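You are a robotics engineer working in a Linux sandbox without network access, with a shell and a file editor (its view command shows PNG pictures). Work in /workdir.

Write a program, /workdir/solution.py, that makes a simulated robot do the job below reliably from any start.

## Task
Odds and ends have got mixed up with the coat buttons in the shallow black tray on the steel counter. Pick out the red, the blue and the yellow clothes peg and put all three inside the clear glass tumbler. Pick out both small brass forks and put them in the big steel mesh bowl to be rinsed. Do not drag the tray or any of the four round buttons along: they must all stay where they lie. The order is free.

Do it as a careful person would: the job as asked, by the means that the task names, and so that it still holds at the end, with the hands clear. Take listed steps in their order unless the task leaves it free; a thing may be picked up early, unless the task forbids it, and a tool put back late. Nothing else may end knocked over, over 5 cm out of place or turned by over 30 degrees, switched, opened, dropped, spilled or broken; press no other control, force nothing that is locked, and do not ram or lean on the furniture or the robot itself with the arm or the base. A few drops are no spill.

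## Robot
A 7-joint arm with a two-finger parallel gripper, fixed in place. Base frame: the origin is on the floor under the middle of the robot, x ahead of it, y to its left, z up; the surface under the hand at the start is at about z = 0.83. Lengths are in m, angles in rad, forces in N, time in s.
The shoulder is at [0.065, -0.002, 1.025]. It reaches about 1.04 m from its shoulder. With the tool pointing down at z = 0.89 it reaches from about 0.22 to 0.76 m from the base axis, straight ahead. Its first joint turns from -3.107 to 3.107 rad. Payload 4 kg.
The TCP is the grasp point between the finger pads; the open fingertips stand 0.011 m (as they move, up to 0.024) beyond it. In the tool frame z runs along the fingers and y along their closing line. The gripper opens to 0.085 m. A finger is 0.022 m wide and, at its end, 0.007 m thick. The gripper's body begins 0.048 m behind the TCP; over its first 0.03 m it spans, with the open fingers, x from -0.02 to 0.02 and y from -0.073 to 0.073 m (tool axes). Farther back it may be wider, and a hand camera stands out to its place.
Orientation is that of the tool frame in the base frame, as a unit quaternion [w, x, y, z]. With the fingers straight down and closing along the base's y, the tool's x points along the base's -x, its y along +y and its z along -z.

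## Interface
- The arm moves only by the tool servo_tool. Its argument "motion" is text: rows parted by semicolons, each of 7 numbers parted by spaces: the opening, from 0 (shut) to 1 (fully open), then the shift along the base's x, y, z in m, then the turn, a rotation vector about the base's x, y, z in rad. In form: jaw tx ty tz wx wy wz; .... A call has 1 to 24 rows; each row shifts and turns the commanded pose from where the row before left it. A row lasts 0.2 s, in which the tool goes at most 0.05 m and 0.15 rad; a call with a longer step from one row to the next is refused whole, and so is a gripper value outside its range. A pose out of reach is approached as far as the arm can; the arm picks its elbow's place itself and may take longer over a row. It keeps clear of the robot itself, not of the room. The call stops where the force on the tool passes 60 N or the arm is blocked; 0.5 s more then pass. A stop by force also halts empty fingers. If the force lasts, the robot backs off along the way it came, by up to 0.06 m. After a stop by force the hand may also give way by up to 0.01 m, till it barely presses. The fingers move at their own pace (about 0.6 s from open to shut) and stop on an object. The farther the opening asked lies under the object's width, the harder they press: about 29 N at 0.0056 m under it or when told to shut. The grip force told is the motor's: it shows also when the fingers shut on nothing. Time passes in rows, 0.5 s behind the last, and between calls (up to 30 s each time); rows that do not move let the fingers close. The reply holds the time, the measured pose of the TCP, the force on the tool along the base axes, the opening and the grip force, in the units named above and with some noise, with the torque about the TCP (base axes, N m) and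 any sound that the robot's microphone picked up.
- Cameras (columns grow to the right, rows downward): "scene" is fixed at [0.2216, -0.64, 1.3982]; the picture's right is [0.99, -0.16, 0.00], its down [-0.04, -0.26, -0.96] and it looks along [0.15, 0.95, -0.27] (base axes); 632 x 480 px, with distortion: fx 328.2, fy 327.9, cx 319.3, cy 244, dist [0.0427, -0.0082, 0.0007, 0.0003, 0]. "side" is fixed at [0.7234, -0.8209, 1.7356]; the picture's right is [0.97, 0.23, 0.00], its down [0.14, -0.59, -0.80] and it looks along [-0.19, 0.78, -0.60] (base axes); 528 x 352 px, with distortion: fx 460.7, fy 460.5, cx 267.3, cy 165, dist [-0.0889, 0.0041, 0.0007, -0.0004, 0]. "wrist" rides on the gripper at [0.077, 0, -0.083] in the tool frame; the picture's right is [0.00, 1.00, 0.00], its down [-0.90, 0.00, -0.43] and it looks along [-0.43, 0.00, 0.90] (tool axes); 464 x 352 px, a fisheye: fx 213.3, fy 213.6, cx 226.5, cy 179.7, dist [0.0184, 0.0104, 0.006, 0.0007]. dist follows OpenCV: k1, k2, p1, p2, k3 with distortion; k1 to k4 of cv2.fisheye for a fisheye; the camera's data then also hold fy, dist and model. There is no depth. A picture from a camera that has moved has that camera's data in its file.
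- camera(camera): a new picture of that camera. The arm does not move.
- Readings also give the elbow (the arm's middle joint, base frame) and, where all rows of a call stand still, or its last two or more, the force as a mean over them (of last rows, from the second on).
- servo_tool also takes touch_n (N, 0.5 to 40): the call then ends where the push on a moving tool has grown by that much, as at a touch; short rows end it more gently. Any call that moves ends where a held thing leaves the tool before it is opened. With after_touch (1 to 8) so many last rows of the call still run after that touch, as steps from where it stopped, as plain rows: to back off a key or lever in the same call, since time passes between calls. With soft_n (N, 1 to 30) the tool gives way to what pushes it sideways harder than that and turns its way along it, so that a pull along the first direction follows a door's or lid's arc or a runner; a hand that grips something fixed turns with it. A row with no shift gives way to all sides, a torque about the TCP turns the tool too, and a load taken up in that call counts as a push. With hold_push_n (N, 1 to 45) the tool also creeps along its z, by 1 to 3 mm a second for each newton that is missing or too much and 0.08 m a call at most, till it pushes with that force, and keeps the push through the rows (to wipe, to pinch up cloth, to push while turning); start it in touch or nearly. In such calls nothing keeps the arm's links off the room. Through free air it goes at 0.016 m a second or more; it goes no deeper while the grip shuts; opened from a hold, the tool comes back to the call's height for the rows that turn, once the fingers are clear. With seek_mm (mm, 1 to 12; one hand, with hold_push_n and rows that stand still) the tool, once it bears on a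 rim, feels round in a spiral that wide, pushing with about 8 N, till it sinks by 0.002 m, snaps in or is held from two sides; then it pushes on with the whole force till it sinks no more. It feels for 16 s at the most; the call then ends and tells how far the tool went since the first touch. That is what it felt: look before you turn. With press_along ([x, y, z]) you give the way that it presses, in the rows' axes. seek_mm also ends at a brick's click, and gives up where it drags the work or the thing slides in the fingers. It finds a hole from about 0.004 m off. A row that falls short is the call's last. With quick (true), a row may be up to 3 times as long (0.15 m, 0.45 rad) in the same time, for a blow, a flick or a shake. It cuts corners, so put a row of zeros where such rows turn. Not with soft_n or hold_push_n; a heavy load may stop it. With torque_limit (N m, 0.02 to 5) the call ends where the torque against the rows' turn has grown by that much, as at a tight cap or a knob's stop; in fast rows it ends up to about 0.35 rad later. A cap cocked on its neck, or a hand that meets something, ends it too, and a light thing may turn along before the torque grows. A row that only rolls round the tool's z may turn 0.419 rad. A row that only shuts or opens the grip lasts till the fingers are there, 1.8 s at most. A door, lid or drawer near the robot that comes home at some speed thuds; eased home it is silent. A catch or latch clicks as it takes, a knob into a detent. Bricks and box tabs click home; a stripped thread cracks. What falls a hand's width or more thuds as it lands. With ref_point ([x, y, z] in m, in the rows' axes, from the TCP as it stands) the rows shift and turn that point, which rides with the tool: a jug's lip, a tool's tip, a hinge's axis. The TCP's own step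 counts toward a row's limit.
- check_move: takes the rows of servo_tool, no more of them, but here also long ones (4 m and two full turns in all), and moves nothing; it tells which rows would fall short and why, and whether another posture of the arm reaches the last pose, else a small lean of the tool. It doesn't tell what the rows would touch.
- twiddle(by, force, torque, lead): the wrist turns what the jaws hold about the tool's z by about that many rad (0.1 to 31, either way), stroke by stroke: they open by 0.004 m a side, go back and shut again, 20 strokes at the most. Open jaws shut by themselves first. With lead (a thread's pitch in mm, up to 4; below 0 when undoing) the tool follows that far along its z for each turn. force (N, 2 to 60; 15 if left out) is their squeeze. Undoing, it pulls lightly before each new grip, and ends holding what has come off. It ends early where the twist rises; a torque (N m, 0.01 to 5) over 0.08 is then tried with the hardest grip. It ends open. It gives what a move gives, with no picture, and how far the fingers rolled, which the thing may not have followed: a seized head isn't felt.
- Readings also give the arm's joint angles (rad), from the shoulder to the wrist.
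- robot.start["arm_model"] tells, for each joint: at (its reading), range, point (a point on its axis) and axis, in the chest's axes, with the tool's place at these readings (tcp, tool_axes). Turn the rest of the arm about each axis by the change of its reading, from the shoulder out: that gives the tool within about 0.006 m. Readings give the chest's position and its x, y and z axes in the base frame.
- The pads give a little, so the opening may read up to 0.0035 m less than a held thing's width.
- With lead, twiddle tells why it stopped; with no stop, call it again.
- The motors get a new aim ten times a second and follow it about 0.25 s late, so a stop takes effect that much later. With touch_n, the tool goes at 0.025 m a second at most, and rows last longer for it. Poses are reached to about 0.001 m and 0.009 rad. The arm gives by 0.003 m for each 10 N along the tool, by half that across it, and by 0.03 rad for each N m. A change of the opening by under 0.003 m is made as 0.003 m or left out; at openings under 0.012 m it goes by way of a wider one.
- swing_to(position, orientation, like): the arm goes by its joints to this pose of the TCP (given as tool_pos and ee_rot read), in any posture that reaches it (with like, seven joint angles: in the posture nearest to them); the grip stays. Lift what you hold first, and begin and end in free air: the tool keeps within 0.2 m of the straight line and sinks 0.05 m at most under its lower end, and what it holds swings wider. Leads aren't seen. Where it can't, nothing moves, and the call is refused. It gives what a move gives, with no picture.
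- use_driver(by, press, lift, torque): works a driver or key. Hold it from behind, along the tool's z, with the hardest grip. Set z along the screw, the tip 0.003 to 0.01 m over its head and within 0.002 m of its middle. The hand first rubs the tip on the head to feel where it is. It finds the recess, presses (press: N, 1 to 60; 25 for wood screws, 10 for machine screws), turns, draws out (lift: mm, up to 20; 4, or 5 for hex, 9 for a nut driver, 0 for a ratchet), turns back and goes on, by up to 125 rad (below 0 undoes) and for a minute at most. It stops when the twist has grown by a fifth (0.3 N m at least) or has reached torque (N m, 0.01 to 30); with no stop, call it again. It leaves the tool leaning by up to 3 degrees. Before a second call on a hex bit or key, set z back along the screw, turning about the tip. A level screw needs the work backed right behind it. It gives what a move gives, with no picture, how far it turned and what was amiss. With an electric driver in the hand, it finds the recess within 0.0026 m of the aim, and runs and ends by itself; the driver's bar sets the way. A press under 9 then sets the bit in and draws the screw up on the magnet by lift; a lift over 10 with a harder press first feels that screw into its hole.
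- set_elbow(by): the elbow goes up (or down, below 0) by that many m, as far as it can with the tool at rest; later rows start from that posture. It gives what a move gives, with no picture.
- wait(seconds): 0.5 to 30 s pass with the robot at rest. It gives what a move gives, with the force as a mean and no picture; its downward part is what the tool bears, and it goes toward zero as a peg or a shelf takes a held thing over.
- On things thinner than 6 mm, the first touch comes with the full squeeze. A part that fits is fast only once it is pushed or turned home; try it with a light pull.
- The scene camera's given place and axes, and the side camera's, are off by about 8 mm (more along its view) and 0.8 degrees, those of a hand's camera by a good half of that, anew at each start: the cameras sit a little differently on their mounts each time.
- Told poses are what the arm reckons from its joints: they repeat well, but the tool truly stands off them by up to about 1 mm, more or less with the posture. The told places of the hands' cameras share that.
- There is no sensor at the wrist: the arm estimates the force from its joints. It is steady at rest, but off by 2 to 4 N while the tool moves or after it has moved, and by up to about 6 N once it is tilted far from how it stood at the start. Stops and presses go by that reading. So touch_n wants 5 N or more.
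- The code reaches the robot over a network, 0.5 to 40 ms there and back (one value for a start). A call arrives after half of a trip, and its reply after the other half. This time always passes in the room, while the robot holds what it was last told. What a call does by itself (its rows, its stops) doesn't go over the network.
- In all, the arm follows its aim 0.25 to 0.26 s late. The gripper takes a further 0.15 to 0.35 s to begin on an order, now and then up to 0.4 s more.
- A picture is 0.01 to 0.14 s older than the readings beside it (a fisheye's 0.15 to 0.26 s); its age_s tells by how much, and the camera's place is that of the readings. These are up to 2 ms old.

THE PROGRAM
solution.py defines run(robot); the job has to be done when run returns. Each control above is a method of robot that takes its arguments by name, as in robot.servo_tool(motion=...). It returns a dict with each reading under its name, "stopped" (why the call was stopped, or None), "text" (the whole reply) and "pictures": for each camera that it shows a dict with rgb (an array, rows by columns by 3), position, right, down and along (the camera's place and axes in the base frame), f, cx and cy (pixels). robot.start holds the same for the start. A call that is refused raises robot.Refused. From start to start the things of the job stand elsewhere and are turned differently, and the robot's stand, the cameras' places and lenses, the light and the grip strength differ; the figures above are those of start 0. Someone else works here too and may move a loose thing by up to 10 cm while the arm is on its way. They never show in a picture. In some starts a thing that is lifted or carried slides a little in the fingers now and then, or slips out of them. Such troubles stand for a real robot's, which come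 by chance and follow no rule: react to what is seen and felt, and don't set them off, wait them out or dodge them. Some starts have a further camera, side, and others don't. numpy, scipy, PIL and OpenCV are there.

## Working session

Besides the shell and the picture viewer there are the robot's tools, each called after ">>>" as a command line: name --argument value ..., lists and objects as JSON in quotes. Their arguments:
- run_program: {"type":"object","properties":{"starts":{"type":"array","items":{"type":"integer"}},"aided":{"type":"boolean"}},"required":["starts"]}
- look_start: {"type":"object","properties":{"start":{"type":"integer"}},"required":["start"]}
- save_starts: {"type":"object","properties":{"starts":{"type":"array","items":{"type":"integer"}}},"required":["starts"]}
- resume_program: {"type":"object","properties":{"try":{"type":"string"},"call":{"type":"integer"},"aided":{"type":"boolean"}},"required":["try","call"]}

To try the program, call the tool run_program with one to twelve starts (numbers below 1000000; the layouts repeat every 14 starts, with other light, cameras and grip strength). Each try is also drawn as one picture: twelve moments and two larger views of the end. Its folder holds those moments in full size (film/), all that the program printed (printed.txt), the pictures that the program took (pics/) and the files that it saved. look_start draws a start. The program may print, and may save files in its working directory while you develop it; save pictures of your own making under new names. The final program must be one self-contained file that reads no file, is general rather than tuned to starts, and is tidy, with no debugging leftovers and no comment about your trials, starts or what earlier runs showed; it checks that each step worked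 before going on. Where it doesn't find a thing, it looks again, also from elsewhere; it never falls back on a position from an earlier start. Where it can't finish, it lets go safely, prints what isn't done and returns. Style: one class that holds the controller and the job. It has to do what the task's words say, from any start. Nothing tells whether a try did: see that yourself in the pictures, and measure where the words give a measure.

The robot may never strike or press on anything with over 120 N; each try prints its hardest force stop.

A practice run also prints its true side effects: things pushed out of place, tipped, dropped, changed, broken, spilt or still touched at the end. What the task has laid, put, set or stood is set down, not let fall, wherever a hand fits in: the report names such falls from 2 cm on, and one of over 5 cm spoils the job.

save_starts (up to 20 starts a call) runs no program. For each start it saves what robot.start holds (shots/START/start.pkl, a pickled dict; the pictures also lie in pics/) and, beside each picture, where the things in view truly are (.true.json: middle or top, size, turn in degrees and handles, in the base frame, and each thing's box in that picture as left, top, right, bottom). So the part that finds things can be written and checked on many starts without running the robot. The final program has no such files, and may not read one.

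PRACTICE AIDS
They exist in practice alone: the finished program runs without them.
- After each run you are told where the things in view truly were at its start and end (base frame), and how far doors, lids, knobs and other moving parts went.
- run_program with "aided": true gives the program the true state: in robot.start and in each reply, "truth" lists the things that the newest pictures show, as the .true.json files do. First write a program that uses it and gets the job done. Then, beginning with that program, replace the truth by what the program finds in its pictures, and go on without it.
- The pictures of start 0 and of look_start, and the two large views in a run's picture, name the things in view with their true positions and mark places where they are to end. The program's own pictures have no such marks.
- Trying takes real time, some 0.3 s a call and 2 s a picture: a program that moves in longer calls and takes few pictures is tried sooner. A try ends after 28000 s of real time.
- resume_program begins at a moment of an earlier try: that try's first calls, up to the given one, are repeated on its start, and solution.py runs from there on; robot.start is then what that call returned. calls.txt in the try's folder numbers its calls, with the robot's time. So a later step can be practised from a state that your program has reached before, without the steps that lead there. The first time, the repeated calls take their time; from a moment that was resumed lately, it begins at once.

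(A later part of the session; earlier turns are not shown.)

View /workdir/dev/m.png

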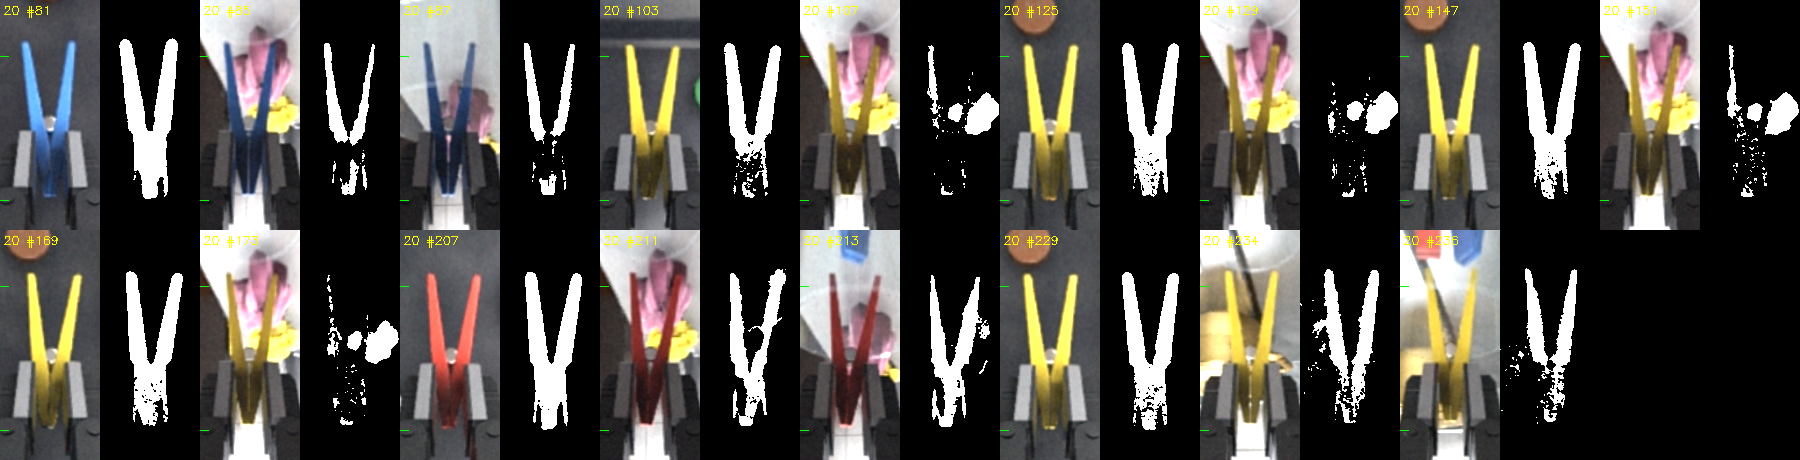

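```bash
cd /workdir/dev && wc -l p1_vision.py p2_control.py && cat p1_vision.py
```

```text
  536 p1_vision.py
  541 p2_control.py
 1077 total
"""Sort the clothes pegs into the glass tumbler and the brass forks into the mesh bowl.

The tray is found in the fixed cameras' pictures; everything else is measured with the
hand camera, whose mount is calibrated on the coat buttons. A peg is longer than the
tumbler is wide, so it is taken by its nose with the hand tilted and let in upright.
"""
from collections import Counter, namedtuple
from contextlib import suppress
from itertools import product

import cv2
import numpy as np
from scipy.optimize import least_squares
from scipy.spatial.transform import Rotation

UP = np.array([0.0, 0.0, 1.0])

# Sizes of the things, in m. Heights count from the counter.
COUNTER_Z = 0.83
TRAY_HALF = np.array([0.16, 0.12])
TRAY_FLOOR, TRAY_RIM = 0.004, 0.025
BOWL_RADIUS, BOWL_FLOOR, BOWL_RIM = 0.152, 0.005, 0.126
BOWL_WALL = [(0.075, BOWL_FLOOR), (0.135, 0.08), (0.14, BOWL_RIM + 0.004)]
GLASS_RADIUS, GLASS_FOOT_RADIUS, GLASS_RIM = 0.0305, 0.0255, 0.11
PEG_LENGTH, PEG_TAILS, PEG_THICK = 0.072, 0.026, 0.011
FORK_THICK = 0.004
BUTTON_RADIUS, BUTTON_THICK, BUTTON_SEEN = 0.015, 0.006, 0.005
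THICKNESS = {"red": PEG_THICK, "blue": PEG_THICK, "yellow": PEG_THICK, "brass": FORK_THICK, "button": BUTTON_THICK}
# Heights allowed for the unmeasured things around the work, and behind the tray.
CLUTTER, SHELVES = 0.16, 0.7

# Colours: lowest and highest hue in degrees, least saturation, least chroma.
COLOURS = {
    "red": (-16, 12, 0.36, 0.10),
    "blue": (200, 228, 0.33, 0.11),
    "yellow": (45, 64, 0.42, 0.12),
    "brass": (28, 46, 0.22, 0.08),
    "green": (105, 160, 0.22, 0.07),
}
PEGS = ("blue", "yellow", "red")
KINDS = ("brass",) + PEGS
FORKS = 2

# The hand, in tool axes.
FINGER_TIP = 0.024
PAD_HALF = 0.011
FULL_OPENING = 0.085
CAMERA_PLACE = np.array([0.077, 0.0, -0.083])
CAMERA_PITCH = np.radians(25)

# How the hand works.
HEADROOM, HOVER, HIGHEST = 0.02, 0.05, 0.42
PINCH_OPENING = 0.028
TOUCH = 7.0
BITE = 0.014
NOSE_TILTS = np.radians([50, 42, 34])
UPRIGHT = np.radians(84)
DROP_TURNS = np.radians([135, -135, 120, -120, 150, -150, 105, -105, 90, -90, 165, -165, 70, -70, 45, -45])
PLAIN_POSTURE = [0.1, 0.0, 1.6, 0.0, 1.1, 0.0]
MOST_STEPS = 24
# Views for the calibration: along and across the tray, height, turn, tilt.
TRAY_VIEWS = [(-0.04, 0.0, 0.33, 0.0, 0.44), (0.02, -0.05, 0.26, -1.2, 0.1),
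              (-0.09, -0.02, 0.25, 0.35, 0.78), (0.0, 0.06, 0.29, 1.05, 0.17)]
# Places to look from for a thing that has fallen: along and across the tray.
SEARCH_VIEWS = [(-0.1, -0.18), (0.0, -0.24), (0.06, -0.12), (-0.1, 0.0), (0.06, 0.05), (-0.04, 0.16), (0.03, 0.26)]

# A pose of the tool: pointing down with its camera side to the heading, then turned
# by the level rotation vector lean.
Pose = namedtuple("Pose", "place heading lean")
# A small thing lying about. For a peg the heading runs from the nose to the tails.
Thing = namedtuple("Thing", "kind place heading length width")


class Setback(Exception):
    """A step did not work; the job looks afresh and tries again."""


# ---------------------------------------------------------------- geometry

def wrap(angle):
    return (angle + np.pi) % (2 * np.pi) - np.pi


def ahead(heading):
    return np.array([np.cos(heading), np.sin(heading), 0.0])


def left_of(heading):
    return ahead(heading + np.pi / 2)


def at_height(places, z):
    flat = np.asarray(places, float)[..., :2]
    return np.concatenate([flat, np.full_like(flat[..., :1], z)], -1)


def gap(a, b):
    """Horizontal distance between places."""
    return np.linalg.norm(np.asarray(a)[..., :2] - np.asarray(b)[..., :2], axis=-1)


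def azimuth(place):
    return np.arctan2(place[1], place[0])


def in_frame(thing, points):
    """Coordinates of points along a thing and across it, from its middle."""
    return (points - thing.place) @ ahead(thing.heading), (points - thing.place) @ left_of(thing.heading)


def outside(thing, points):
    """How far points lie outside a thing's outline; negative within it."""
    along, across = in_frame(thing, points)
    if thing.kind == "button":
        return np.hypot(along, across) - BUTTON_RADIUS
    return np.maximum(np.abs(along) - thing.length / 2, np.abs(across) - thing.width / 2)


def spin(vector):
    return cv2.Rodrigues(np.asarray(vector, float))[0]


def spin_vector(matrix):
    return Rotation.from_matrix(matrix).as_rotvec()


def axes_of(pose):
    return spin(pose.lean) @ np.column_stack([ahead(pose.heading), -left_of(pose.heading), -UP])


def pose_with(point, place, heading, tilt):
    """The pose that has a point of the hand at place, its fingers tilted towards the heading."""
    pose = Pose(place, heading, -tilt * left_of(heading))
    return pose._replace(place=place - axes_of(pose) @ point)


def pinch_at(place, heading, tilt):
    """The pose that has the lowest edge of the shut fingertips at place."""
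    return pose_with([-PAD_HALF * np.sign(tilt), 0, FINGER_TIP], place, heading, tilt)


def raised(pose, by):
    return pose._replace(place=pose.place + by * UP)


def line(start, end, stride=0.03):
    """The poses of a straight move, one for each row."""
    turn = np.hypot(end.heading - start.heading, np.linalg.norm(end.lean - start.lean))
    count = int(max(np.linalg.norm(end.place - start.place) / stride, turn / 0.11)) + 1
    return [Pose(*(a + (b - a) * share for a, b in zip(start, end))) for share in np.arange(1, count + 1) / count]


def ends_of(thing):
    """The two ends of a thing; of a peg the nose comes first."""
    return thing.place + np.outer([-0.5, 0.5], ahead(thing.heading)) * thing.length


def floor_under(thing):
    return thing.place[2] - THICKNESS[thing.kind] / 2


def square_grid(centre, half, step):
    """Points of a level grid, as rows by columns by 3; columns run along x."""
    ticks = np.arange(-round(half / step), round(half / step) + 1) * step
    x, y = np.meshgrid(ticks, ticks)
    return np.stack([x, y, np.zeros_like(x)], -1) + centre


def finger_reach(opening):
    """How far the fingertips stand beyond the TCP; they swing back as they open."""
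    link = 0.057
    return FINGER_TIP - link + np.sqrt(link ** 2 - (opening / 2 - 0.005) ** 2)


def hand_blocks(opening):
    """The hand as blocks in tool axes, each given by its eight corners."""
    def block(x, front_y, front_z, back_y, back_z):
        return np.array([[(a, b, z) for a in x for b in y]
                         for y, z in ((front_y, front_z), (back_y, back_z))])

    half, tip = opening / 2, finger_reach(opening)
    pad, backing = (half, half + 0.0075), (half, half + 0.0135)
    finger = [block((-PAD_HALF, PAD_HALF), pad, tip, pad, tip - 0.039),
              block((-0.008, 0.008), backing, tip - 0.008, backing, tip - 0.044),
              block((-0.02, 0.02), (half, half + 0.033), tip - 0.041, (0.005, 0.073), -0.07)]
    body = [block((-0.02, 0.02), (-0.073, 0.073), -0.07, (-0.04, 0.04), -0.108),
            block((-0.055, -0.02), (-0.02, 0.02), -0.087, (-0.02, 0.02), -0.124),
            block((0.04, 0.1), (-0.016, 0.016), -0.086, (-0.016, 0.016), -0.125),
            block((0.03, 0.083), (-0.048, 0.048), -0.146, (-0.048, 0.048), -0.173),
            block((-0.037, 0.037), (-0.037, 0.037), -0.108, (-0.046, 0.046), -0.33)]
    return finger + [b * [1, -1, 1] for b in finger] + body


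def hand_points(opening):
    """Points that fill the hand's blocks, in tool axes."""
    def fill(a, b, count):
        return np.concatenate([a + (b - a) * k for k in np.linspace(0, 1, count)])

    points = []
    for block in hand_blocks(opening):
        edges = fill(block[:1], block[1:], 8)
        points.append(fill(fill(edges[:, 0], edges[:, 1], 3), fill(edges[:, 2], edges[:, 3], 3), 4))
    return np.concatenate(points)


# ---------------------------------------------------------------- pictures

def develop(picture):
    """A picture with its colour cast taken out, and what is needed to measure in it."""
    rgb = picture["rgb"].astype(np.float32) / 255
    pixels = rgb[(rgb.max(-1) < 0.92) & (rgb.min(-1) > 0.2)]
    gain = np.ones(3, np.float32)
    for spread in (0.3, 0.2, 0.12):
        greys = pixels[np.ptp(pixels * gain, axis=1) < spread * pixels.max(1)]
        if len(greys) > 500:
            gain = 1 / np.median(greys / greys.mean(1, keepdims=True), axis=0)
    view = dict(picture, rgb=rgb * gain, seen=np.ones(rgb.shape[:2], np.uint8),
                position=np.array(picture["position"], float),
                axes=np.column_stack([picture["right"], picture["down"], picture["along"]]))
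    if view.get("model") == "fisheye":
        rows, columns = np.indices(rgb.shape[:2])
        view["seen"][np.hypot(columns - view["cx"], rows - view["cy"]) > 1.07 * view["f"]] = 0
    return view


def remounted(view, mount):
    """The view with its camera shifted and turned by mount, in the camera's own axes."""
    return dict(view, position=view["position"] + view["axes"] @ mount[:3],
                axes=view["axes"] @ spin(mount[3:]))


def project(view, points):
    """Pixels of points in the base frame; those behind the camera land far outside."""
    x, y, z = np.moveaxis((points - view["position"]) @ view["axes"], -1, 0)
    k = view.get("dist", np.zeros(5))
    if view.get("model") == "fisheye":
        radius = np.hypot(x, y) + 1e-9
        angle = np.minimum(np.arctan2(radius, z), 1.7)
        scale = angle * np.polyval([k[3], k[2], k[1], k[0], 1], angle ** 2) / radius
        u, v = x * scale, y * scale
    else:
        depth = np.maximum(z, 0.5 * np.hypot(x, y) + 1e-6)
        x, y = x / depth, y / depth
        r2 = x * x + y * y
        scale = np.polyval([k[4], k[1], k[0], 1], r2)
        u = x * scale + 2 * k[2] * x * y + k[3] * (r2 + 2 * x * x)
        v = y * scale + 2 * k[3] * x * y + k[2] * (r2 + 2 * y * y)
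    return np.stack([view["f"] * u + view["cx"], view.get("fy", view["f"]) * v + view["cy"]], -1)


def sample(image, pixels):
    """Image values at pixels, which come as rows by columns by 2."""
    return cv2.remap(image, pixels.astype(np.float32), None, cv2.INTER_LINEAR)


def rectify(view, points):
    """Colours at a grid of points, and which of the points the view shows."""
    pixels = project(view, points)
    return sample(view["rgb"], pixels), sample(view["seen"], pixels) > 0


def coloured(rgb, colour, strictness=1.0):
    """Mask of the pixels that have one of COLOURS."""
    low, high, saturation, chroma = COLOURS[colour]
    h, s, v = np.moveaxis(cv2.cvtColor(rgb, cv2.COLOR_RGB2HSV), -1, 0)
    return ((h - low) % 360 < high - low) & (s > saturation * strictness) & (s * v > chroma * strictness)


def disc(radius):
    return cv2.getStructuringElement(cv2.MORPH_ELLIPSE, (2 * radius + 1,) * 2)


def blobs(mask, join, least):
    """Masks of the patches in mask with at least so many pixels, bridging small gaps."""
    count, labels = cv2.connectedComponents(cv2.dilate(mask.astype(np.uint8), disc(join)))
    sizes = np.bincount(labels[mask], minlength=count)
    return [mask & (labels == label) for label in range(1, count) if sizes[label] >= least]


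def peaks(score, apart, count):
    """Indices of the highest local maxima of a score map, best first."""
    tops = np.argwhere(score >= cv2.dilate(score, disc(apart)))
    return [tuple(top) for top in tops[np.argsort(-score[tuple(tops.T)])[:count]]]


def climb(score, start, step, least):
    """Pattern search for the maximum of score, which takes an array of candidates."""
    best, step = np.array(start, float), np.array(step, float)
    moves = np.stack(np.meshgrid(*[np.arange(-2, 3)] * len(best)), -1).reshape(-1, len(best))
    while True:
        candidates = best + moves * step
        values = score(candidates)
        best = candidates[np.argmax(values)]
        if step[0] <= least:
            return best, values.max()
        step = step / 2


# ---------------------------------------------------------------- the tray and what lies about

def tray_candidates(views, counter):
    """Places of dark patches of the tray's size with its colours inside, best first."""
    step = 0.005
    points = square_grid(np.array([0.1, 0.0, counter + TRAY_FLOOR]), 0.95, step)
    radius = gap(square_grid(np.zeros(3), 0.24, step), np.zeros(3))
    inner, ring = radius < TRAY_HALF[1], np.abs(radius - TRAY_HALF[0] - 0.04) < 0.02
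    score = np.zeros(points.shape[:2], np.float32)
    for view in views:
        rgb, seen = rectify(view, points)
        dark = (seen & (rgb.max(-1) < 0.38)).astype(np.float32)
        on_dark = seen & (cv2.blur(dark, (15, 15)) > 0.45)
        colours = sum(cv2.dilate((coloured(rgb, colour, 0.8) & on_dark).astype(np.uint8), disc(22))
                      for colour in COLOURS)
        fill, border = (cv2.filter2D(image, -1, (mask / mask.sum()).astype(np.float32))
                        for image, mask in ((dark, inner), (seen - dark, ring)))
        score += (fill * border * (colours + 1) / (len(COLOURS) + 1)) ** 2
    return [points[top] for top in peaks(score, 30, 3) if score[top] > 0.02]


def fit_tray(views, centre, counter):
    """The tray near centre, by its rim in views from above, and how well that rim shows."""
    along = np.linspace(-0.85, 0.85, 16)[:, None]
    sides = [(normal * TRAY_HALF + along * normal[::-1] * TRAY_HALF, np.tile(normal, (len(along), 1)))
             for normal in np.array([(1, 0), (0, 1), (-1, 0), (0, -1)])]
    rim, normals = (np.concatenate(part) @ [1, 1j] for part in zip(*sides))
    images = [np.dstack([np.log(cv2.GaussianBlur(view["rgb"].max(-1), (0, 0), 1.0) + 0.03), view["seen"]])
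              for view in views]

    def contrast(candidates, reach):
        middles, turns = (candidates[:, :2] @ [1, 1j])[:, None], np.exp(1j * candidates[:, 2:])
        flat = middles + np.stack([rim + reach * normals, rim - reach * normals])[:, None] * turns
        points = np.stack([flat.real, flat.imag, np.full(flat.shape, counter + TRAY_RIM)], -1)
        steps = []
        for view, image in zip(views, images):
            outer, inner = (sample(image, pixels) for pixels in project(view, points))
            steps.append(np.tanh(outer[..., 0] - inner[..., 0]) * outer[..., 1] * inner[..., 1])
        return np.mean(steps, axis=(0, 2))

    places = square_grid(centre, 0.12, 0.012).reshape(-1, 3)
    rough = np.concatenate([at_height(places, heading) for heading in np.radians(np.arange(0, 180, 6))])
    fits = []
    for best in rough[np.argsort(-contrast(rough, 0.012))[:6]]:
        for reach in (0.008, 0.003):
            best, quality = climb(lambda poses: contrast(poses, reach), best, [0.003, 0.003, 0.02], 0.001)
        fits.append((best, quality))
    best, quality = max(fits, key=lambda fit: fit[1])
    inwards = best[2] if ahead(best[2])[:2] @ best[:2] > 0 else best[2] + np.pi
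    return Thing("tray", at_height(best, counter), wrap(inwards), *(2 * TRAY_HALF)), quality


def find_buttons(view, tray, counter):
    """The round light things that lie free on the dark tray."""
    step = 0.001
    points = square_grid(at_height(tray.place, counter + TRAY_FLOOR + BUTTON_SEEN), 0.2, step)
    rgb, seen = rectify(view, points)
    value = cv2.GaussianBlur(rgb.max(-1), (0, 0), 1.0)
    raised = cv2.morphologyEx(value, cv2.MORPH_TOPHAT, disc(22))
    solid = cv2.morphologyEx(cv2.morphologyEx(raised, cv2.MORPH_CLOSE, disc(3)), cv2.MORPH_OPEN, disc(10))
    found = []
    for core in blobs(solid > 0.08, 0, 300):
        middle = points[core].mean(0)
        for _ in range(3):
            distance = gap(points, middle)
            near, around = distance < BUTTON_RADIUS + 0.005, np.abs(distance - BUTTON_RADIUS - 0.006) < 0.001
            ground, top = np.median(value[around]), np.median(value[distance < 0.012])
            weight = np.clip((value[near] - ground) / max(top - ground, 0.01) * 4 - 1, 0, 1)
            weight[distance[near] < 0.01] = 1
            middle = weight @ points[near] / weight.sum()
        radius = step * np.sqrt(weight.sum() / np.pi)
        if (top > ground + 0.08 and abs(radius - BUTTON_RADIUS - 0.001) < 0.0025 and seen[near].all()
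                and np.percentile(value[around], 97) < (top + ground) / 2 and outside(tray, middle) < -0.01):
            found.append(Thing("button", middle - (BUTTON_SEEN - BUTTON_THICK / 2) * UP, 0.0, 2 * radius, 2 * radius))
    return found


def calibrate(views, tray, counter):
    """Mount error of the hand camera and height of the counter, from views of the buttons."""
    marks, sightings = [], []
    for number, view in enumerate(views):
        for button in find_buttons(view, tray, counter):
            button = at_height(button.place, counter + TRAY_FLOOR + BUTTON_SEEN)
            if not any(gap(button, mark) < 0.025 for mark in marks):
                marks.append(button)
            sightings.append((number, int(np.argmin(gap(marks, button))), project(view, button)))
    if len(sightings) < 2 * len(marks) + 2:
        raise Setback("too few of the buttons were seen")
    spreads = np.array([0.005] * 3 + [0.008] * 3 + [0.002] + [0.0004] * 3 * len(views))

    def misfit(x):
        mount, rise, arm_errors, places = np.split(x, [6, 7, len(spreads)])
        places = at_height(places.reshape(-1, 2), counter + rise[0] + TRAY_FLOOR + BUTTON_SEEN)
        errors = [project(remounted(views[number], mount), places[mark] + arm_errors.reshape(-1, 3)[number]) - pixel
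                  for number, mark, pixel in sightings]
        return np.concatenate([np.ravel(errors) / 0.35, x[:len(spreads)] / spreads])

    start = np.concatenate([0 * spreads, np.array(marks)[:, :2].ravel()])
    fit = least_squares(misfit, start, loss="soft_l1", f_scale=1.5, x_scale=0.01)
    return fit.x[:6], counter + fit.x[6]


def outline_of(kind, points):
    """A thing's middle, heading, length and width from the points that it covers."""
    middle = points.mean(0)
    axis = np.linalg.eigh(np.cov((points - middle)[:, :2].T))[1][:, 1]
    heading = np.arctan2(axis[1], axis[0])
    along, across = (points - middle) @ ahead(heading), (points - middle) @ left_of(heading)
    first, last = np.percentile(along, [0.3, 99.7])
    ends = across[along < 0.7 * first + 0.3 * last], across[along > 0.3 * first + 0.7 * last]
    place = middle + ahead(heading) * (first + last) / 2
    if ends[0].std() > ends[1].std():
        heading = wrap(heading + np.pi)
    return Thing(kind, place, heading, last - first, np.ptp(np.percentile(across, [1, 99])))


def strips(points, width, least):
    """Splits points into straight strips, for thin things that touch or cross."""
    found = []
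    while len(points) >= least:
        best = np.zeros(len(points), bool)
        for heading in np.radians(np.arange(0, 180, 2)):
            across = points @ left_of(heading)
            ordered = np.sort(across)
            start = ordered[np.argmax(np.searchsorted(ordered, ordered + width) - np.arange(len(ordered)))]
            inside = (across >= start) & (across <= start + width)
            if inside.sum() > best.sum():
                best = inside
        if best.sum() < least:
            break
        found.append(points[best])
        points = points[~best]
    return found


def find_things(view, kind, centre, half, floor, strictness=1.0):
    """Pegs of one colour, or forks, that lie on a level floor within half of centre."""
    points = square_grid(at_height(centre, floor + THICKNESS[kind] / 2), half, 0.001)
    rgb, seen = rectify(view, points)
    found = []
    for blob in blobs(coloured(rgb, kind, strictness) & seen, 2, 300):
        if blob.sum() > 3500:
            continue
        if kind == "brass":
            whole = outline_of(kind, points[blob])
            parts = [points[blob]] if whole.width < 0.018 else strips(points[blob], 0.012, 450)
            things = [outline_of(kind, part) for part in parts]
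            found += [thing for thing in things if 0.095 < thing.length < 0.14]
        else:
            thing = outline_of(kind, points[blob])
            if 0.055 < thing.length < 0.095 and 0.008 < thing.width < 0.045:
                found.append(thing)
    return found


def seen_length(view, kind, nose, way, across):
    """How far along way from nose the view shows both arms of a peg."""
    lengths, widths = np.arange(0.03, 0.11, 0.0005), np.linspace(-0.02, 0.02, 80)
    points = nose + lengths[:, None, None] * way + widths[:, None] * across
    mask = coloured(rectify(view, points)[0], kind, 0.6)
    both = mask[:, widths < 0].any(1) & mask[:, widths > 0].any(1)
    return lengths[np.argmax(np.cumsum(both - 0.5))]


# ---------------------------------------------------------------- the tumbler and the bowl

def edge_field(view):
    """Per pixel the doubled direction of the local edge, of length 1 where it stands out of the grain."""
    grey = cv2.GaussianBlur(np.sqrt(view["rgb"].mean(-1) + 0.02), (0, 0), 0.7)
    dx, dy = cv2.Scharr(grey, -1, 1, 0), cv2.Scharr(grey, -1, 0, 1)
    xx, xy, yy = (cv2.GaussianBlur(term, (0, 0), 1.3) for term in (dx * dx, dx * dy, dy * dy))
    seen = cv2.erode(view["seen"], disc(3))
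    grain = np.percentile((xx + yy)[seen > 0], 30)
    return np.dstack([xx - yy, 2 * xy]) * (seen / (xx + yy + 0.5 * grain))[..., None].astype(np.float32)


def line_support(view, field, points, tangents):
    """For each row of points, how well edges in the picture run along the tangents there."""
    pixels = project(view, points)
    run = (project(view, points + 1e-4 * tangents) - pixels) @ [1, 1j]
    expected = -(run / (np.abs(run) + 1e-12)) ** 2
    edge = sample(field, pixels) @ [1, 1j]
    agreement = (edge * expected.conj()).real / (np.abs(edge) + 1e-6)
    return (np.abs(edge) * (np.maximum(agreement, 0) ** 24 - 0.08)).mean(1)


def ring_support(view, field, centres, radius, z, count):
    angles = np.linspace(0, 2 * np.pi, count, endpoint=False)
    spokes = np.array([ahead(angle) for angle in angles])
    return line_support(view, field, np.c_[centres[:, :2], np.full(len(centres), z)][:, None] + radius * spokes,
                        np.cross(UP, spokes))


def glass_support(view, field, centres, counter):
    """How well the outline of a tumbler standing at each of the centres shows in the view."""
    rim = ring_support(view, field, centres, GLASS_RADIUS, counter + GLASS_RIM, 56)
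    foot = ring_support(view, field, centres, GLASS_FOOT_RADIUS, counter + 0.003, 24)
    feet = np.c_[centres[:, :2], np.full(len(centres), counter)]
    towards = (view["position"] - feet)[:, :2] @ [1, 1j]
    flare = (GLASS_RADIUS - GLASS_FOOT_RADIUS) / GLASS_RIM
    graze = (GLASS_FOOT_RADIUS + flare * (view["position"][2] - counter)) / (np.abs(towards) + 1e-6)
    heights = np.linspace(0.01, GLASS_RIM - 0.01, 16)[:, None]
    sides = 0
    for sign in (1, -1):
        angle = np.angle(towards) + sign * np.arccos(np.minimum(graze, 1))
        spoke = np.c_[np.cos(angle), np.sin(angle), np.zeros(len(angle))][:, None]
        wall = UP + flare * spoke
        sides = sides + line_support(view, field, feet[:, None] + GLASS_FOOT_RADIUS * spoke + heights * wall, wall) / 2
    share = 0.3 * np.clip(2 * (1 - graze), 0, 1)
    return (1 - share) * (0.6 * rim + 0.4 * foot) + share * sides


def bowl_support(view, field, centres, counter):
    return ring_support(view, field, centres, BOWL_RADIUS, counter + BOWL_RIM, 90)


def find_round(views, support, places, counter, count=1, allowed=True):
    """The best of a grid of places by their support in the views, refined: (place, score)."""
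    fields = [edge_field(view) for view in views]

    def score(centres):
        return np.concatenate([
            np.mean([support(view, field, part, counter) for view, field in zip(views, fields)], axis=0)
            for part in np.array_split(centres, len(centres) // 5000 + 1)])

    scores = np.full(places.shape[:2], -1, np.float32)
    allowed = np.broadcast_to(allowed, scores.shape)
    scores[allowed] = score(places[allowed])
    fits = [climb(score, places[top][:2], [0.002] * 2, 0.0005) for top in peaks(scores, 6, count + 3)]
    return [(at_height(place, counter), value) for place, value in sorted(fits, key=lambda fit: -fit[1])[:count]]


def pegs_within(view, glass):
    """For each peg that a view from above shows in the tumbler, the points it covers, from the axis."""
    points = square_grid(glass + 0.06 * UP, 0.025, 0.001)
    rgb, seen = rectify(view, points)
    masks = {kind: coloured(rgb, kind, 0.8) & seen & (gap(points, glass) < 0.023) for kind in PEGS}
    return {kind: points[mask] - glass for kind, mask in masks.items() if mask.sum() > 40}
```

```bash
cd /workdir/dev && sed -n 1,420p p2_control.py
```

```text
# ---------------------------------------------------------------- the controller and the job

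class Sorter:
    """Moves the arm among the things it has seen, and does the job with it."""

    def __init__(self, robot):
        self.robot = robot
        self.troubles = (Setback, robot.Refused)
        self.reading = robot.start
        self.opening = FULL_OPENING
        self.mount = np.zeros(6)
        self.counter = COUNTER_Z
        self.floor_error = 0.0
        self.tray = self.bowl = self.glass = None
        self.surveyed = False
        self.lying, self.in_bowl, self.in_glass = [], [], {}
        self.held = self.held_ends = None
        self.attempts = Counter()

    # ---- sensing

    def frame(self):
        """Measured place and axes of the tool."""
        quaternion = np.roll(self.reading["ee_rot"], -1)
        return np.array(self.reading["tool_pos"]), Rotation.from_quat(quaternion).as_matrix()

    def pose(self):
        place, axes = self.frame()
        lean = np.cross(axes[:, 2], UP) / np.sinc(np.arccos(np.clip(-axes[2, 2], -1, 1)) / np.pi)
        return Pose(place, azimuth(spin(-lean) @ axes[:, 0]), lean)

    def note(self, reading):
        """Takes in a reply, and notices if the held thing is gone."""
        self.reading = reading
        if self.held and (reading["gripper_width"] < 0.002 or "left the tool" in (reading["stopped"] or "")):
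            self.held = None
            raise Setback("it slipped out of the fingers")

    def look(self):
        """A view from the hand camera, with the fingers marked as unseen."""
        view = remounted(develop(self.robot.camera(camera="wrist")["pictures"]["wrist"]), self.mount)
        place, axes = self.frame()
        for block in hand_blocks(self.reading["gripper_width"])[:7]:
            corners = project(view, block.reshape(-1, 3) @ axes.T + place)
            cv2.fillConvexPoly(view["seen"], cv2.convexHull(corners.astype(np.int32)), 0)
        return view

    # ---- what is in the way

    def relief(self, points, skip):
        """The height at each of the points that the hand has to stay above."""
        along, across = in_frame(self.tray, points)
        beyond = outside(self.tray, points)
        height = np.full(len(points), CLUTTER)
        if self.glass is not None:
            for place, reach in ((self.tray.place, 0.2), (self.glass, 0.09), (self.bowl, 0.17)):
                depth, side = in_frame(self.tray, place)
                height[(np.abs(across - side) < reach) & (along < depth + reach)] = 0
        if skip is not None and outside(self.tray, skip.place) > 0:
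            height[gap(points, skip.place) < 0.11] = 0
        height[beyond < 0.006] = TRAY_RIM + 0.003
        height[beyond < -0.012] = TRAY_FLOOR
        height[along > TRAY_HALF[0] + 0.025] = SHELVES
        if self.bowl is not None:
            radius = gap(points, self.bowl)
            wall = np.interp(radius, *zip(*BOWL_WALL))
            height = np.where(radius < BOWL_RADIUS + 0.006, wall, height)
        if self.glass is not None:
            height[gap(points, self.glass) < GLASS_RADIUS + 0.008] = GLASS_RIM + 0.003
        height += self.counter
        for thing in self.lying + self.in_bowl:
            if thing is not skip:
                under = outside(thing, points) < 0.002
                height[under] = np.maximum(height[under], floor_under(thing) + THICKNESS[thing.kind] + 0.001)
        return height

    def clearance(self, pose, points, skip=None):
        """How far points in tool axes stay above everything but skip, at this pose."""
        points = points @ axes_of(pose).T + pose.place
        return (points[:, 2] - self.relief(points, skip)).min()

    # ---- moving

    def rows(self, poses):
        """The rows of a motion from where the tool stands through the poses."""
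        place, axes = self.frame()
        rows = []
        for pose in poses:
            row = [self.opening / FULL_OPENING, *(pose.place - place), *spin_vector(axes_of(pose) @ axes.T)]
            rows.append(" ".join(f"{value:.5f}" for value in row))
            place, axes = pose.place, axes_of(pose)
        return rows

    def servo(self, poses, **guards):
        """Runs through the poses, one a row, and comes to rest; gives the reason if it is stopped."""
        rows = self.rows(poses + poses[-1:])
        for first in range(0, len(rows), 24):
            self.note(self.robot.servo_tool(motion=";".join(rows[first:first + 24]), **guards))
            if self.reading["stopped"]:
                return self.reading["stopped"]
        return None

    def move(self, poses):
        stopped = self.servo(poses)
        if stopped:
            raise Setback(f"the move was stopped: {stopped}")
        if np.linalg.norm(self.pose().place - poses[-1].place) > 0.01:
            raise Setback("the move fell short")

    def rise(self, by):
        self.move(line(self.pose(), raised(self.pose(), by), 0.015))

    def lower(self, goal, past=0.0):
        """Goes down to goal, or creeps so far past it, unless it touches; gives the height left."""
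        start = self.pose()
        goal = goal._replace(heading=start.heading + wrap(goal.heading - start.heading))
        near = raised(goal, min(0.005, start.place[2] - goal.place[2]))
        self.servo(line(start, near, 0.02) + line(near, raised(goal, -past), 0.0012), touch_n=TOUCH)
        return self.pose().place[2] - goal.place[2]

    def grip(self, opening):
        self.opening = opening
        self.note(self.robot.servo_tool(motion=f"{opening / FULL_OPENING:.5f} 0 0 0 0 0 0"))

    def release(self):
        """Parts the fingers and lifts them clear."""
        self.held = None
        self.grip(max(self.opening, PINCH_OPENING))
        if self.pose().place[2] < self.counter + 0.2:
            self.rise(HOVER)

    def within_reach(self, poses):
        rows = self.rows(poses[::-len(poses) // 24][::-1])
        return "would fall short" not in self.robot.check_move(motion=";".join(rows))["text"]

    def route(self, goal, hover):
        """Poses up, across and down to hover above goal, if the arm can go on from there to goal."""
        start = self.pose()
        points = hand_points(max(self.opening, self.reading["gripper_width"]))
        if self.held:
            points = np.concatenate([points, np.linspace(*self.held_ends, 8)])
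        short = wrap(goal.heading - start.heading)
        for turn in (short, short - np.copysign(2 * np.pi, short))[:1 + (abs(short) > 1)]:
            end = raised(goal, hover)._replace(heading=start.heading + turn)
            lacks = [(pose.place[2], HEADROOM - self.clearance(pose, points)) for pose in line(start, end, 0.015)]
            cruise = max([z + lack for z, lack in lacks if lack > 0], default=0)
            up, over = (raised(pose, max(cruise - pose.place[2], 0)) for pose in (start, end))
            poses = line(start, up, 0.02) + [up] + line(up, over) + [over] + line(over, end, 0.02)
            if cruise < self.counter + HIGHEST and self.within_reach(poses + line(end, raised(end, -hover))):
                return poses
        return None

    def approach(self, goals, hover=0.0, skip=None):
        """Goes to hover above the first of the goals that is clear and within reach, and gives it."""
        points = hand_points(max(self.opening, PINCH_OPENING))
        goals = [goal for goal in goals if self.clearance(goal, points, skip) >= 0][:20]
        for afresh in (False, True):
            if afresh and goals:
                self.swing_over(self.tray.place)
            for goal in goals:
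                poses = self.route(goal, hover)
                if poses:
                    self.move(poses)
                    return goal
        raise Setback("there is no clear way within reach")

    def swing_over(self, place):
        """Brings the hand high over place with the arm in its plain posture."""
        way = azimuth(place)
        pose = pose_with(CAMERA_PLACE, at_height(place, self.counter + 0.44) - 0.05 * ahead(way), way, CAMERA_PITCH)
        start = self.pose()
        if start.place[2] < pose.place[2] - 0.02:
            self.move(line(start, Pose(at_height(start.place, pose.place[2]), start.heading, start.lean / 3), 0.02))
        quaternion = np.roll(Rotation.from_matrix(axes_of(pose)).as_quat(), 1)
        self.note(self.robot.swing_to(position=pose.place.tolist(), orientation=quaternion.tolist(),
                                      like=[float(way), *PLAIN_POSTURE]))
        self.move([self.pose()])

    def look_from(self, place, height, turn=0.0, tilt=CAMERA_PITCH):
        """A view with the camera at a height over place; turn counts from the tray's heading."""
        if not self.held:
            self.opening = FULL_OPENING
        self.approach([pose_with(CAMERA_PLACE, at_height(place, self.counter + height + more),
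                                 self.tray.heading + turn + aside, tilt + lean)
                       for more in (0, 0.04, 0.08) for lean in (0, 0.25) for aside in (0, -0.5, 0.5)])
        return self.look()

    # ---- finding things

    def near_tray(self, along, across):
        return self.tray.place + along * ahead(self.tray.heading) + across * left_of(self.tray.heading)

    def survey(self):
        """Finds the tray, calibrates the hand camera over it, and finds the bowl and the tumbler."""
        self.mount, self.counter = np.zeros(6), COUNTER_Z
        self.find_tray()
        views = [self.look_from(self.near_tray(along, across), height, turn, tilt)
                 for along, across, height, turn, tilt in TRAY_VIEWS]
        self.mount, self.counter = calibrate(views, self.tray, self.counter)
        views = [remounted(view, self.mount) for view in views]
        self.tray = fit_tray(views, self.tray.place, self.counter)[0]
        self.find_vessels(views)
        self.surveyed = True

    def find_tray(self):
        fixed = [develop(picture) for name, picture in self.robot.start["pictures"].items() if name != "wrist"]
        around = [0.55 * ahead(way) for way in (0, -0.7, 0.7, -1.4, 1.4)]
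        for place in tray_candidates(fixed, self.counter)[:1] + around:
            try:
                self.swing_over(place)
            except self.robot.Refused:
                continue
            view = self.look()
            for centre in [place] + tray_candidates([view], self.counter):
                tray, quality = fit_tray([view], centre, self.counter)
                if quality > 0.25:
                    self.tray = tray
                    return
        raise Setback("the tray was not found")

    def find_vessels(self, views):
        """Looks on both sides of the tray for the bowl and the tumbler, and then into each of them."""
        places = square_grid(self.tray.place, 0.5, 0.004)
        along, across = in_frame(self.tray, places)
        beside = (outside(self.tray, places) > 0.015) & (along > -0.2) & (along < 0.15)
        for depth, height in ((-0.05, 0.35), (0.04, 0.31), (-0.12, 0.31)):
            views += [self.look_from(self.near_tray(depth, side), height, tilt=0.3) for side in (0.22, -0.2)]
            bowls = find_round(views[-2:], bowl_support, places, self.counter, 2, beside & (np.abs(across) < 0.44))
            if any(self.inspect_bowl(place) for place, score in bowls if score > 0.15):
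                free = beside & (np.abs(across) < 0.37) & (gap(places, self.bowl) > BOWL_RADIUS)
                glasses = find_round(views, glass_support, places, self.counter, 2, free)
                if any(self.inspect_glass(place) for place, score in glasses if score > 0.7 * glasses[0][1]):
                    return
        raise Setback("the bowl and the tumbler were not both found")

    def sight(self, view, support, place, within):
        """Where the view best shows the bowl or the tumbler within a distance of place, and how well."""
        places = square_grid(place, within, 0.003)
        return find_round([view], support, places, self.counter, 1, gap(places, place) <= within)[0]

    def still_at(self, view, support, place):
        """The place of the bowl or the tumbler, unless the view shows that it has left place."""
        (found, score), (_, best) = (self.sight(view, support, place, within) for within in (0.01, 0.12))
        return found if score > max(0.12, 0.75 * best) and gap(found, place) < 0.014 else None

    def look_into(self, support, place, height, turn, tilt):
        """The place of a vessel near place and a view from straight above it, if there is one."""
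        for _ in range(4):
            view = self.look_from(place, height, turn + 0.6 * wrap(azimuth(place) - self.tray.heading), tilt)
            found, score = self.sight(view, support, place, 0.125)
            if gap(found, place) < 0.012 and score > 0.21:
                return found, view
            if gap(found, place) < 0.012 or score < 0.15:
                break
            place = found
        return None, None

    def inspect_glass(self, place, turn=0.0):
        """Notes where the tumbler is and what it holds; tells whether it was found near place."""
        found, view = self.look_into(glass_support, place, 0.29, turn, 0.15)
        if view:
            self.glass = found
            self.in_glass.update((kind, points) for kind, points in pegs_within(view, found).items()
                                 if not self.held or kind != self.held.kind)
        return bool(view)

    def inspect_bowl(self, place, turn=0.0):
        """Notes where the bowl is and what it holds; tells whether it was found near place."""
        found, view = self.look_into(bowl_support, place, 0.31, turn, 0.3)
        if view:
            self.bowl = found
            forks = find_things(view, "brass", found, 0.14, self.counter + BOWL_FLOOR, 0.7)
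            if not self.held:
                self.in_bowl = [fork for fork in forks if gap(fork.place, found) < 0.11]
        return bool(view)

    def check_glass(self, turn=0.0):
        if not self.inspect_glass(self.glass, turn):
            self.surveyed = False
            raise Setback("the tumbler is not where it was")

    def check_bowl(self, turn=0.0):
        if not self.inspect_bowl(self.bowl, turn):
            self.surveyed = False
            raise Setback("the bowl is not where it was")

    def inspect_tray(self, turn=0.0):
        """Notes what lies in the tray."""
        view = self.look_from(self.near_tray(-0.03, 0), 0.32, turn)
        tray, quality = fit_tray([view], self.tray.place, self.counter)
        if quality > 0.25 and gap(tray.place, self.tray.place) > 0.01:
            self.tray = tray
        floor = self.counter + TRAY_FLOOR
        things = [thing for kind in KINDS for thing in find_things(view, kind, self.tray.place, 0.24, floor)]
        self.lying = [thing for thing in things + find_buttons(view, self.tray, self.counter)
                      if outside(self.tray, thing.place) < 0]
        _, shoulder, swivel = self.reading["joint angles"][:3]
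        if shoulder < 0 or abs(swivel) > 0.8:
            self.swing_over(self.tray.place)

    def find_stray(self):
        """A missing thing that lies near the tray, on whose place two views agree."""
        earlier = []
        for along, across in SEARCH_VIEWS:
            place = self.near_tray(along, across)
            view = self.look_from(place, 0.32, tilt=0.3)
            things = [thing for kind in set(self.missing())
                      for thing in find_things(view, kind, place, 0.26, self.counter, 0.85)
                      if outside(self.tray, thing.place) > 0 and gap(thing.place, self.glass) > GLASS_RADIUS
                      and (kind in PEGS or gap(thing.place, self.bowl) > 0.11)]
            for thing in things:
                if any(other.kind == thing.kind and gap(other.place, thing.place) < 0.012 for other in earlier):
                    return thing
            earlier += things
        return None

    # ---- picking and placing

    def upright_grasps(self, thing):
        """Grasps from straight above, the lowest first."""
        shifts = (0, -0.01, 0.01, -0.02, 0.02, -0.035, 0.035) if thing.kind == "brass" else (-0.018, -0.027, -0.008)
        headings = sorted((thing.heading, thing.heading + np.pi), key=lambda way: abs(wrap(way - azimuth(thing.place))))
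        grasps = [pinch_at(at_height(thing.place + shift * ahead(thing.heading), floor_under(thing) + 0.001), heading, 0)
                  for shift in shifts for heading in headings]
        points = np.concatenate([hand_points(PINCH_OPENING), hand_points(0.0)])
        grasps = [raised(pose, max(0, 0.0005 - self.clearance(pose, points, thing))) for pose in grasps]
        return sorted((pose for pose in grasps if pose.place[2] < thing.place[2] + FINGER_TIP + TRAY_RIM),
                      key=lambda pose: round(pose.place[2] - thing.place[2], 4))

    def nose_grasps(self, peg):
        """Grasps with the hand tilted, so that the peg sticks out from the fingertips."""
        if abs(wrap(peg.heading - azimuth(peg.place))) > np.pi / 2:
            return []
        bite = at_height(peg.place + (BITE - PEG_LENGTH / 2) * ahead(peg.heading), floor_under(peg) + 0.001)
        points = np.concatenate([hand_points(PINCH_OPENING), hand_points(0.0)])
        return [pose for pose in (pinch_at(bite, peg.heading, tilt) for tilt in NOSE_TILTS)
                if self.clearance(pose, points, peg) >= 0]

    def hover_over(self, thing, grasps):
        """Follows the thing till it is seen to lie under the fingers; gives it and its grasp."""
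        self.opening = PINCH_OPENING
        for _ in range(5):
            goal = self.approach(grasps(thing), HOVER, thing)
            seen = find_things(self.look(), thing.kind, thing.place, 0.17, floor_under(thing), 0.85)
            if not seen:
                raise Setback("it is not where it was")
            before, thing = thing, min(seen, key=lambda other: gap(other.place, thing.place))
            self.lying = [other for other in self.lying
                          if other is not before and gap(other.place, thing.place) > 0.005] + [thing]
            for pose in grasps(thing):
                shift = max(gap(pose.place, goal.place), gap(thing.place, before.place))
                if shift < 0.005 and np.linalg.norm(axes_of(pose) - axes_of(goal)) < 0.12:
                    return thing, pose
        raise Setback("it does not lie still")

    def pick(self, thing, grasps):
        """Takes the thing by one of the poses that grasps gives for it, and lifts it."""
        thing, grasp = self.hover_over(thing, grasps)
        if grasp.lean.any():
            left = self.lower(raised(grasp, self.floor_error + 0.001))
        else:
            left = self.lower(grasp, 0.01)
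            self.rise(0.0015)
        if left > 0.005:
            raise Setback("the fingers met something on the way down")
        self.grip(0.0)
        if not 0.002 < self.reading["gripper_width"] < 0.024:
            raise Setback("the fingers did not get hold of it")
        if not grasp.lean.any() and left > -0.008:
            self.floor_error = left + 0.0015
        place, axes = self.frame()
        self.held, self.held_ends = thing, (ends_of(thing) - place) @ axes
        self.lying = [other for other in self.lying if other is not thing]
        self.rise(HOVER)

    def level_pose(self, middle, heading):
        """The pose that lays the held thing level with its middle there, the hand at the heading."""
        first, last = self.held_ends
        tilt = np.arctan((last - first)[2] / (last - first)[0])
        tilt = tilt if tilt > 0.2 else 0.0
        place = pose_with((first + last) / 2, middle, heading, tilt).place
        pose = pinch_at(middle + (0.0015 - THICKNESS[self.held.kind] / 2) * UP, heading, tilt)
        return pose._replace(place=at_height(place, pose.place[2]))

    def set_down(self, goal):
        if self.lower(goal, 0.01) > 0.025:
            raise Setback("it met something on the way down")
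        self.rise(0.0015)
        self.release()

    def lay_in_tray(self):
        """Sets the held thing down where the tray is free; a peg so that its nose can be got at."""
        flip = np.pi * (self.held_ends[1, 0] < self.held_ends[0, 0])
        z = self.counter + TRAY_FLOOR + THICKNESS[self.held.kind] / 2
        options = []
        for turn, along, across in product((0, -0.4, 0.4, -0.8, 0.8, -1.5), range(-10, 11, 2), range(-8, 9, 2)):
            laid = self.held._replace(place=at_height(self.near_tray(along / 100, across / 100), z),
                                      heading=self.tray.heading + turn)
            body = np.linspace(*ends_of(laid), 8)
            room = min([outside(other, body).min() for other in self.lying]
                       + [-outside(self.tray, body).max() - 0.01, 0.04])
            if room > 0.022:
                options.append((0.01 * abs(turn + 0.4) + 0.05 * gap(laid.place, self.pose().place) - room, laid))
        spots = [laid for _, laid in sorted(options, key=lambda option: option[0])]
        goals = [self.level_pose(laid.place, laid.heading + flip) for laid in spots
                 if laid.kind == "brass" or len(self.nose_grasps(laid)) == len(NOSE_TILTS)]
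        self.set_down(self.approach(goals, HOVER))

    def bowl_fork(self, fork):
        """Takes a fork and lays it on the floor of the bowl."""
        self.pick(fork, self.upright_grasps)
        for _ in range(4):
            way = self.pose().heading
            middle = at_height(self.bowl, self.counter + BOWL_FLOOR + FORK_THICK / 2)
            goals = [self.level_pose(middle + side * left_of(way + turn) - 0.005 * ahead(way + turn), way + turn)
                     for turn in (0, 0.5, -0.5, 1, -1, 1.5, -1.5) for side in (0.025, -0.025, 0.04, -0.04, 0)]
            goal = self.approach(goals, BOWL_RIM + 0.02)
            if self.still_at(self.look(), bowl_support, self.bowl) is not None:
```

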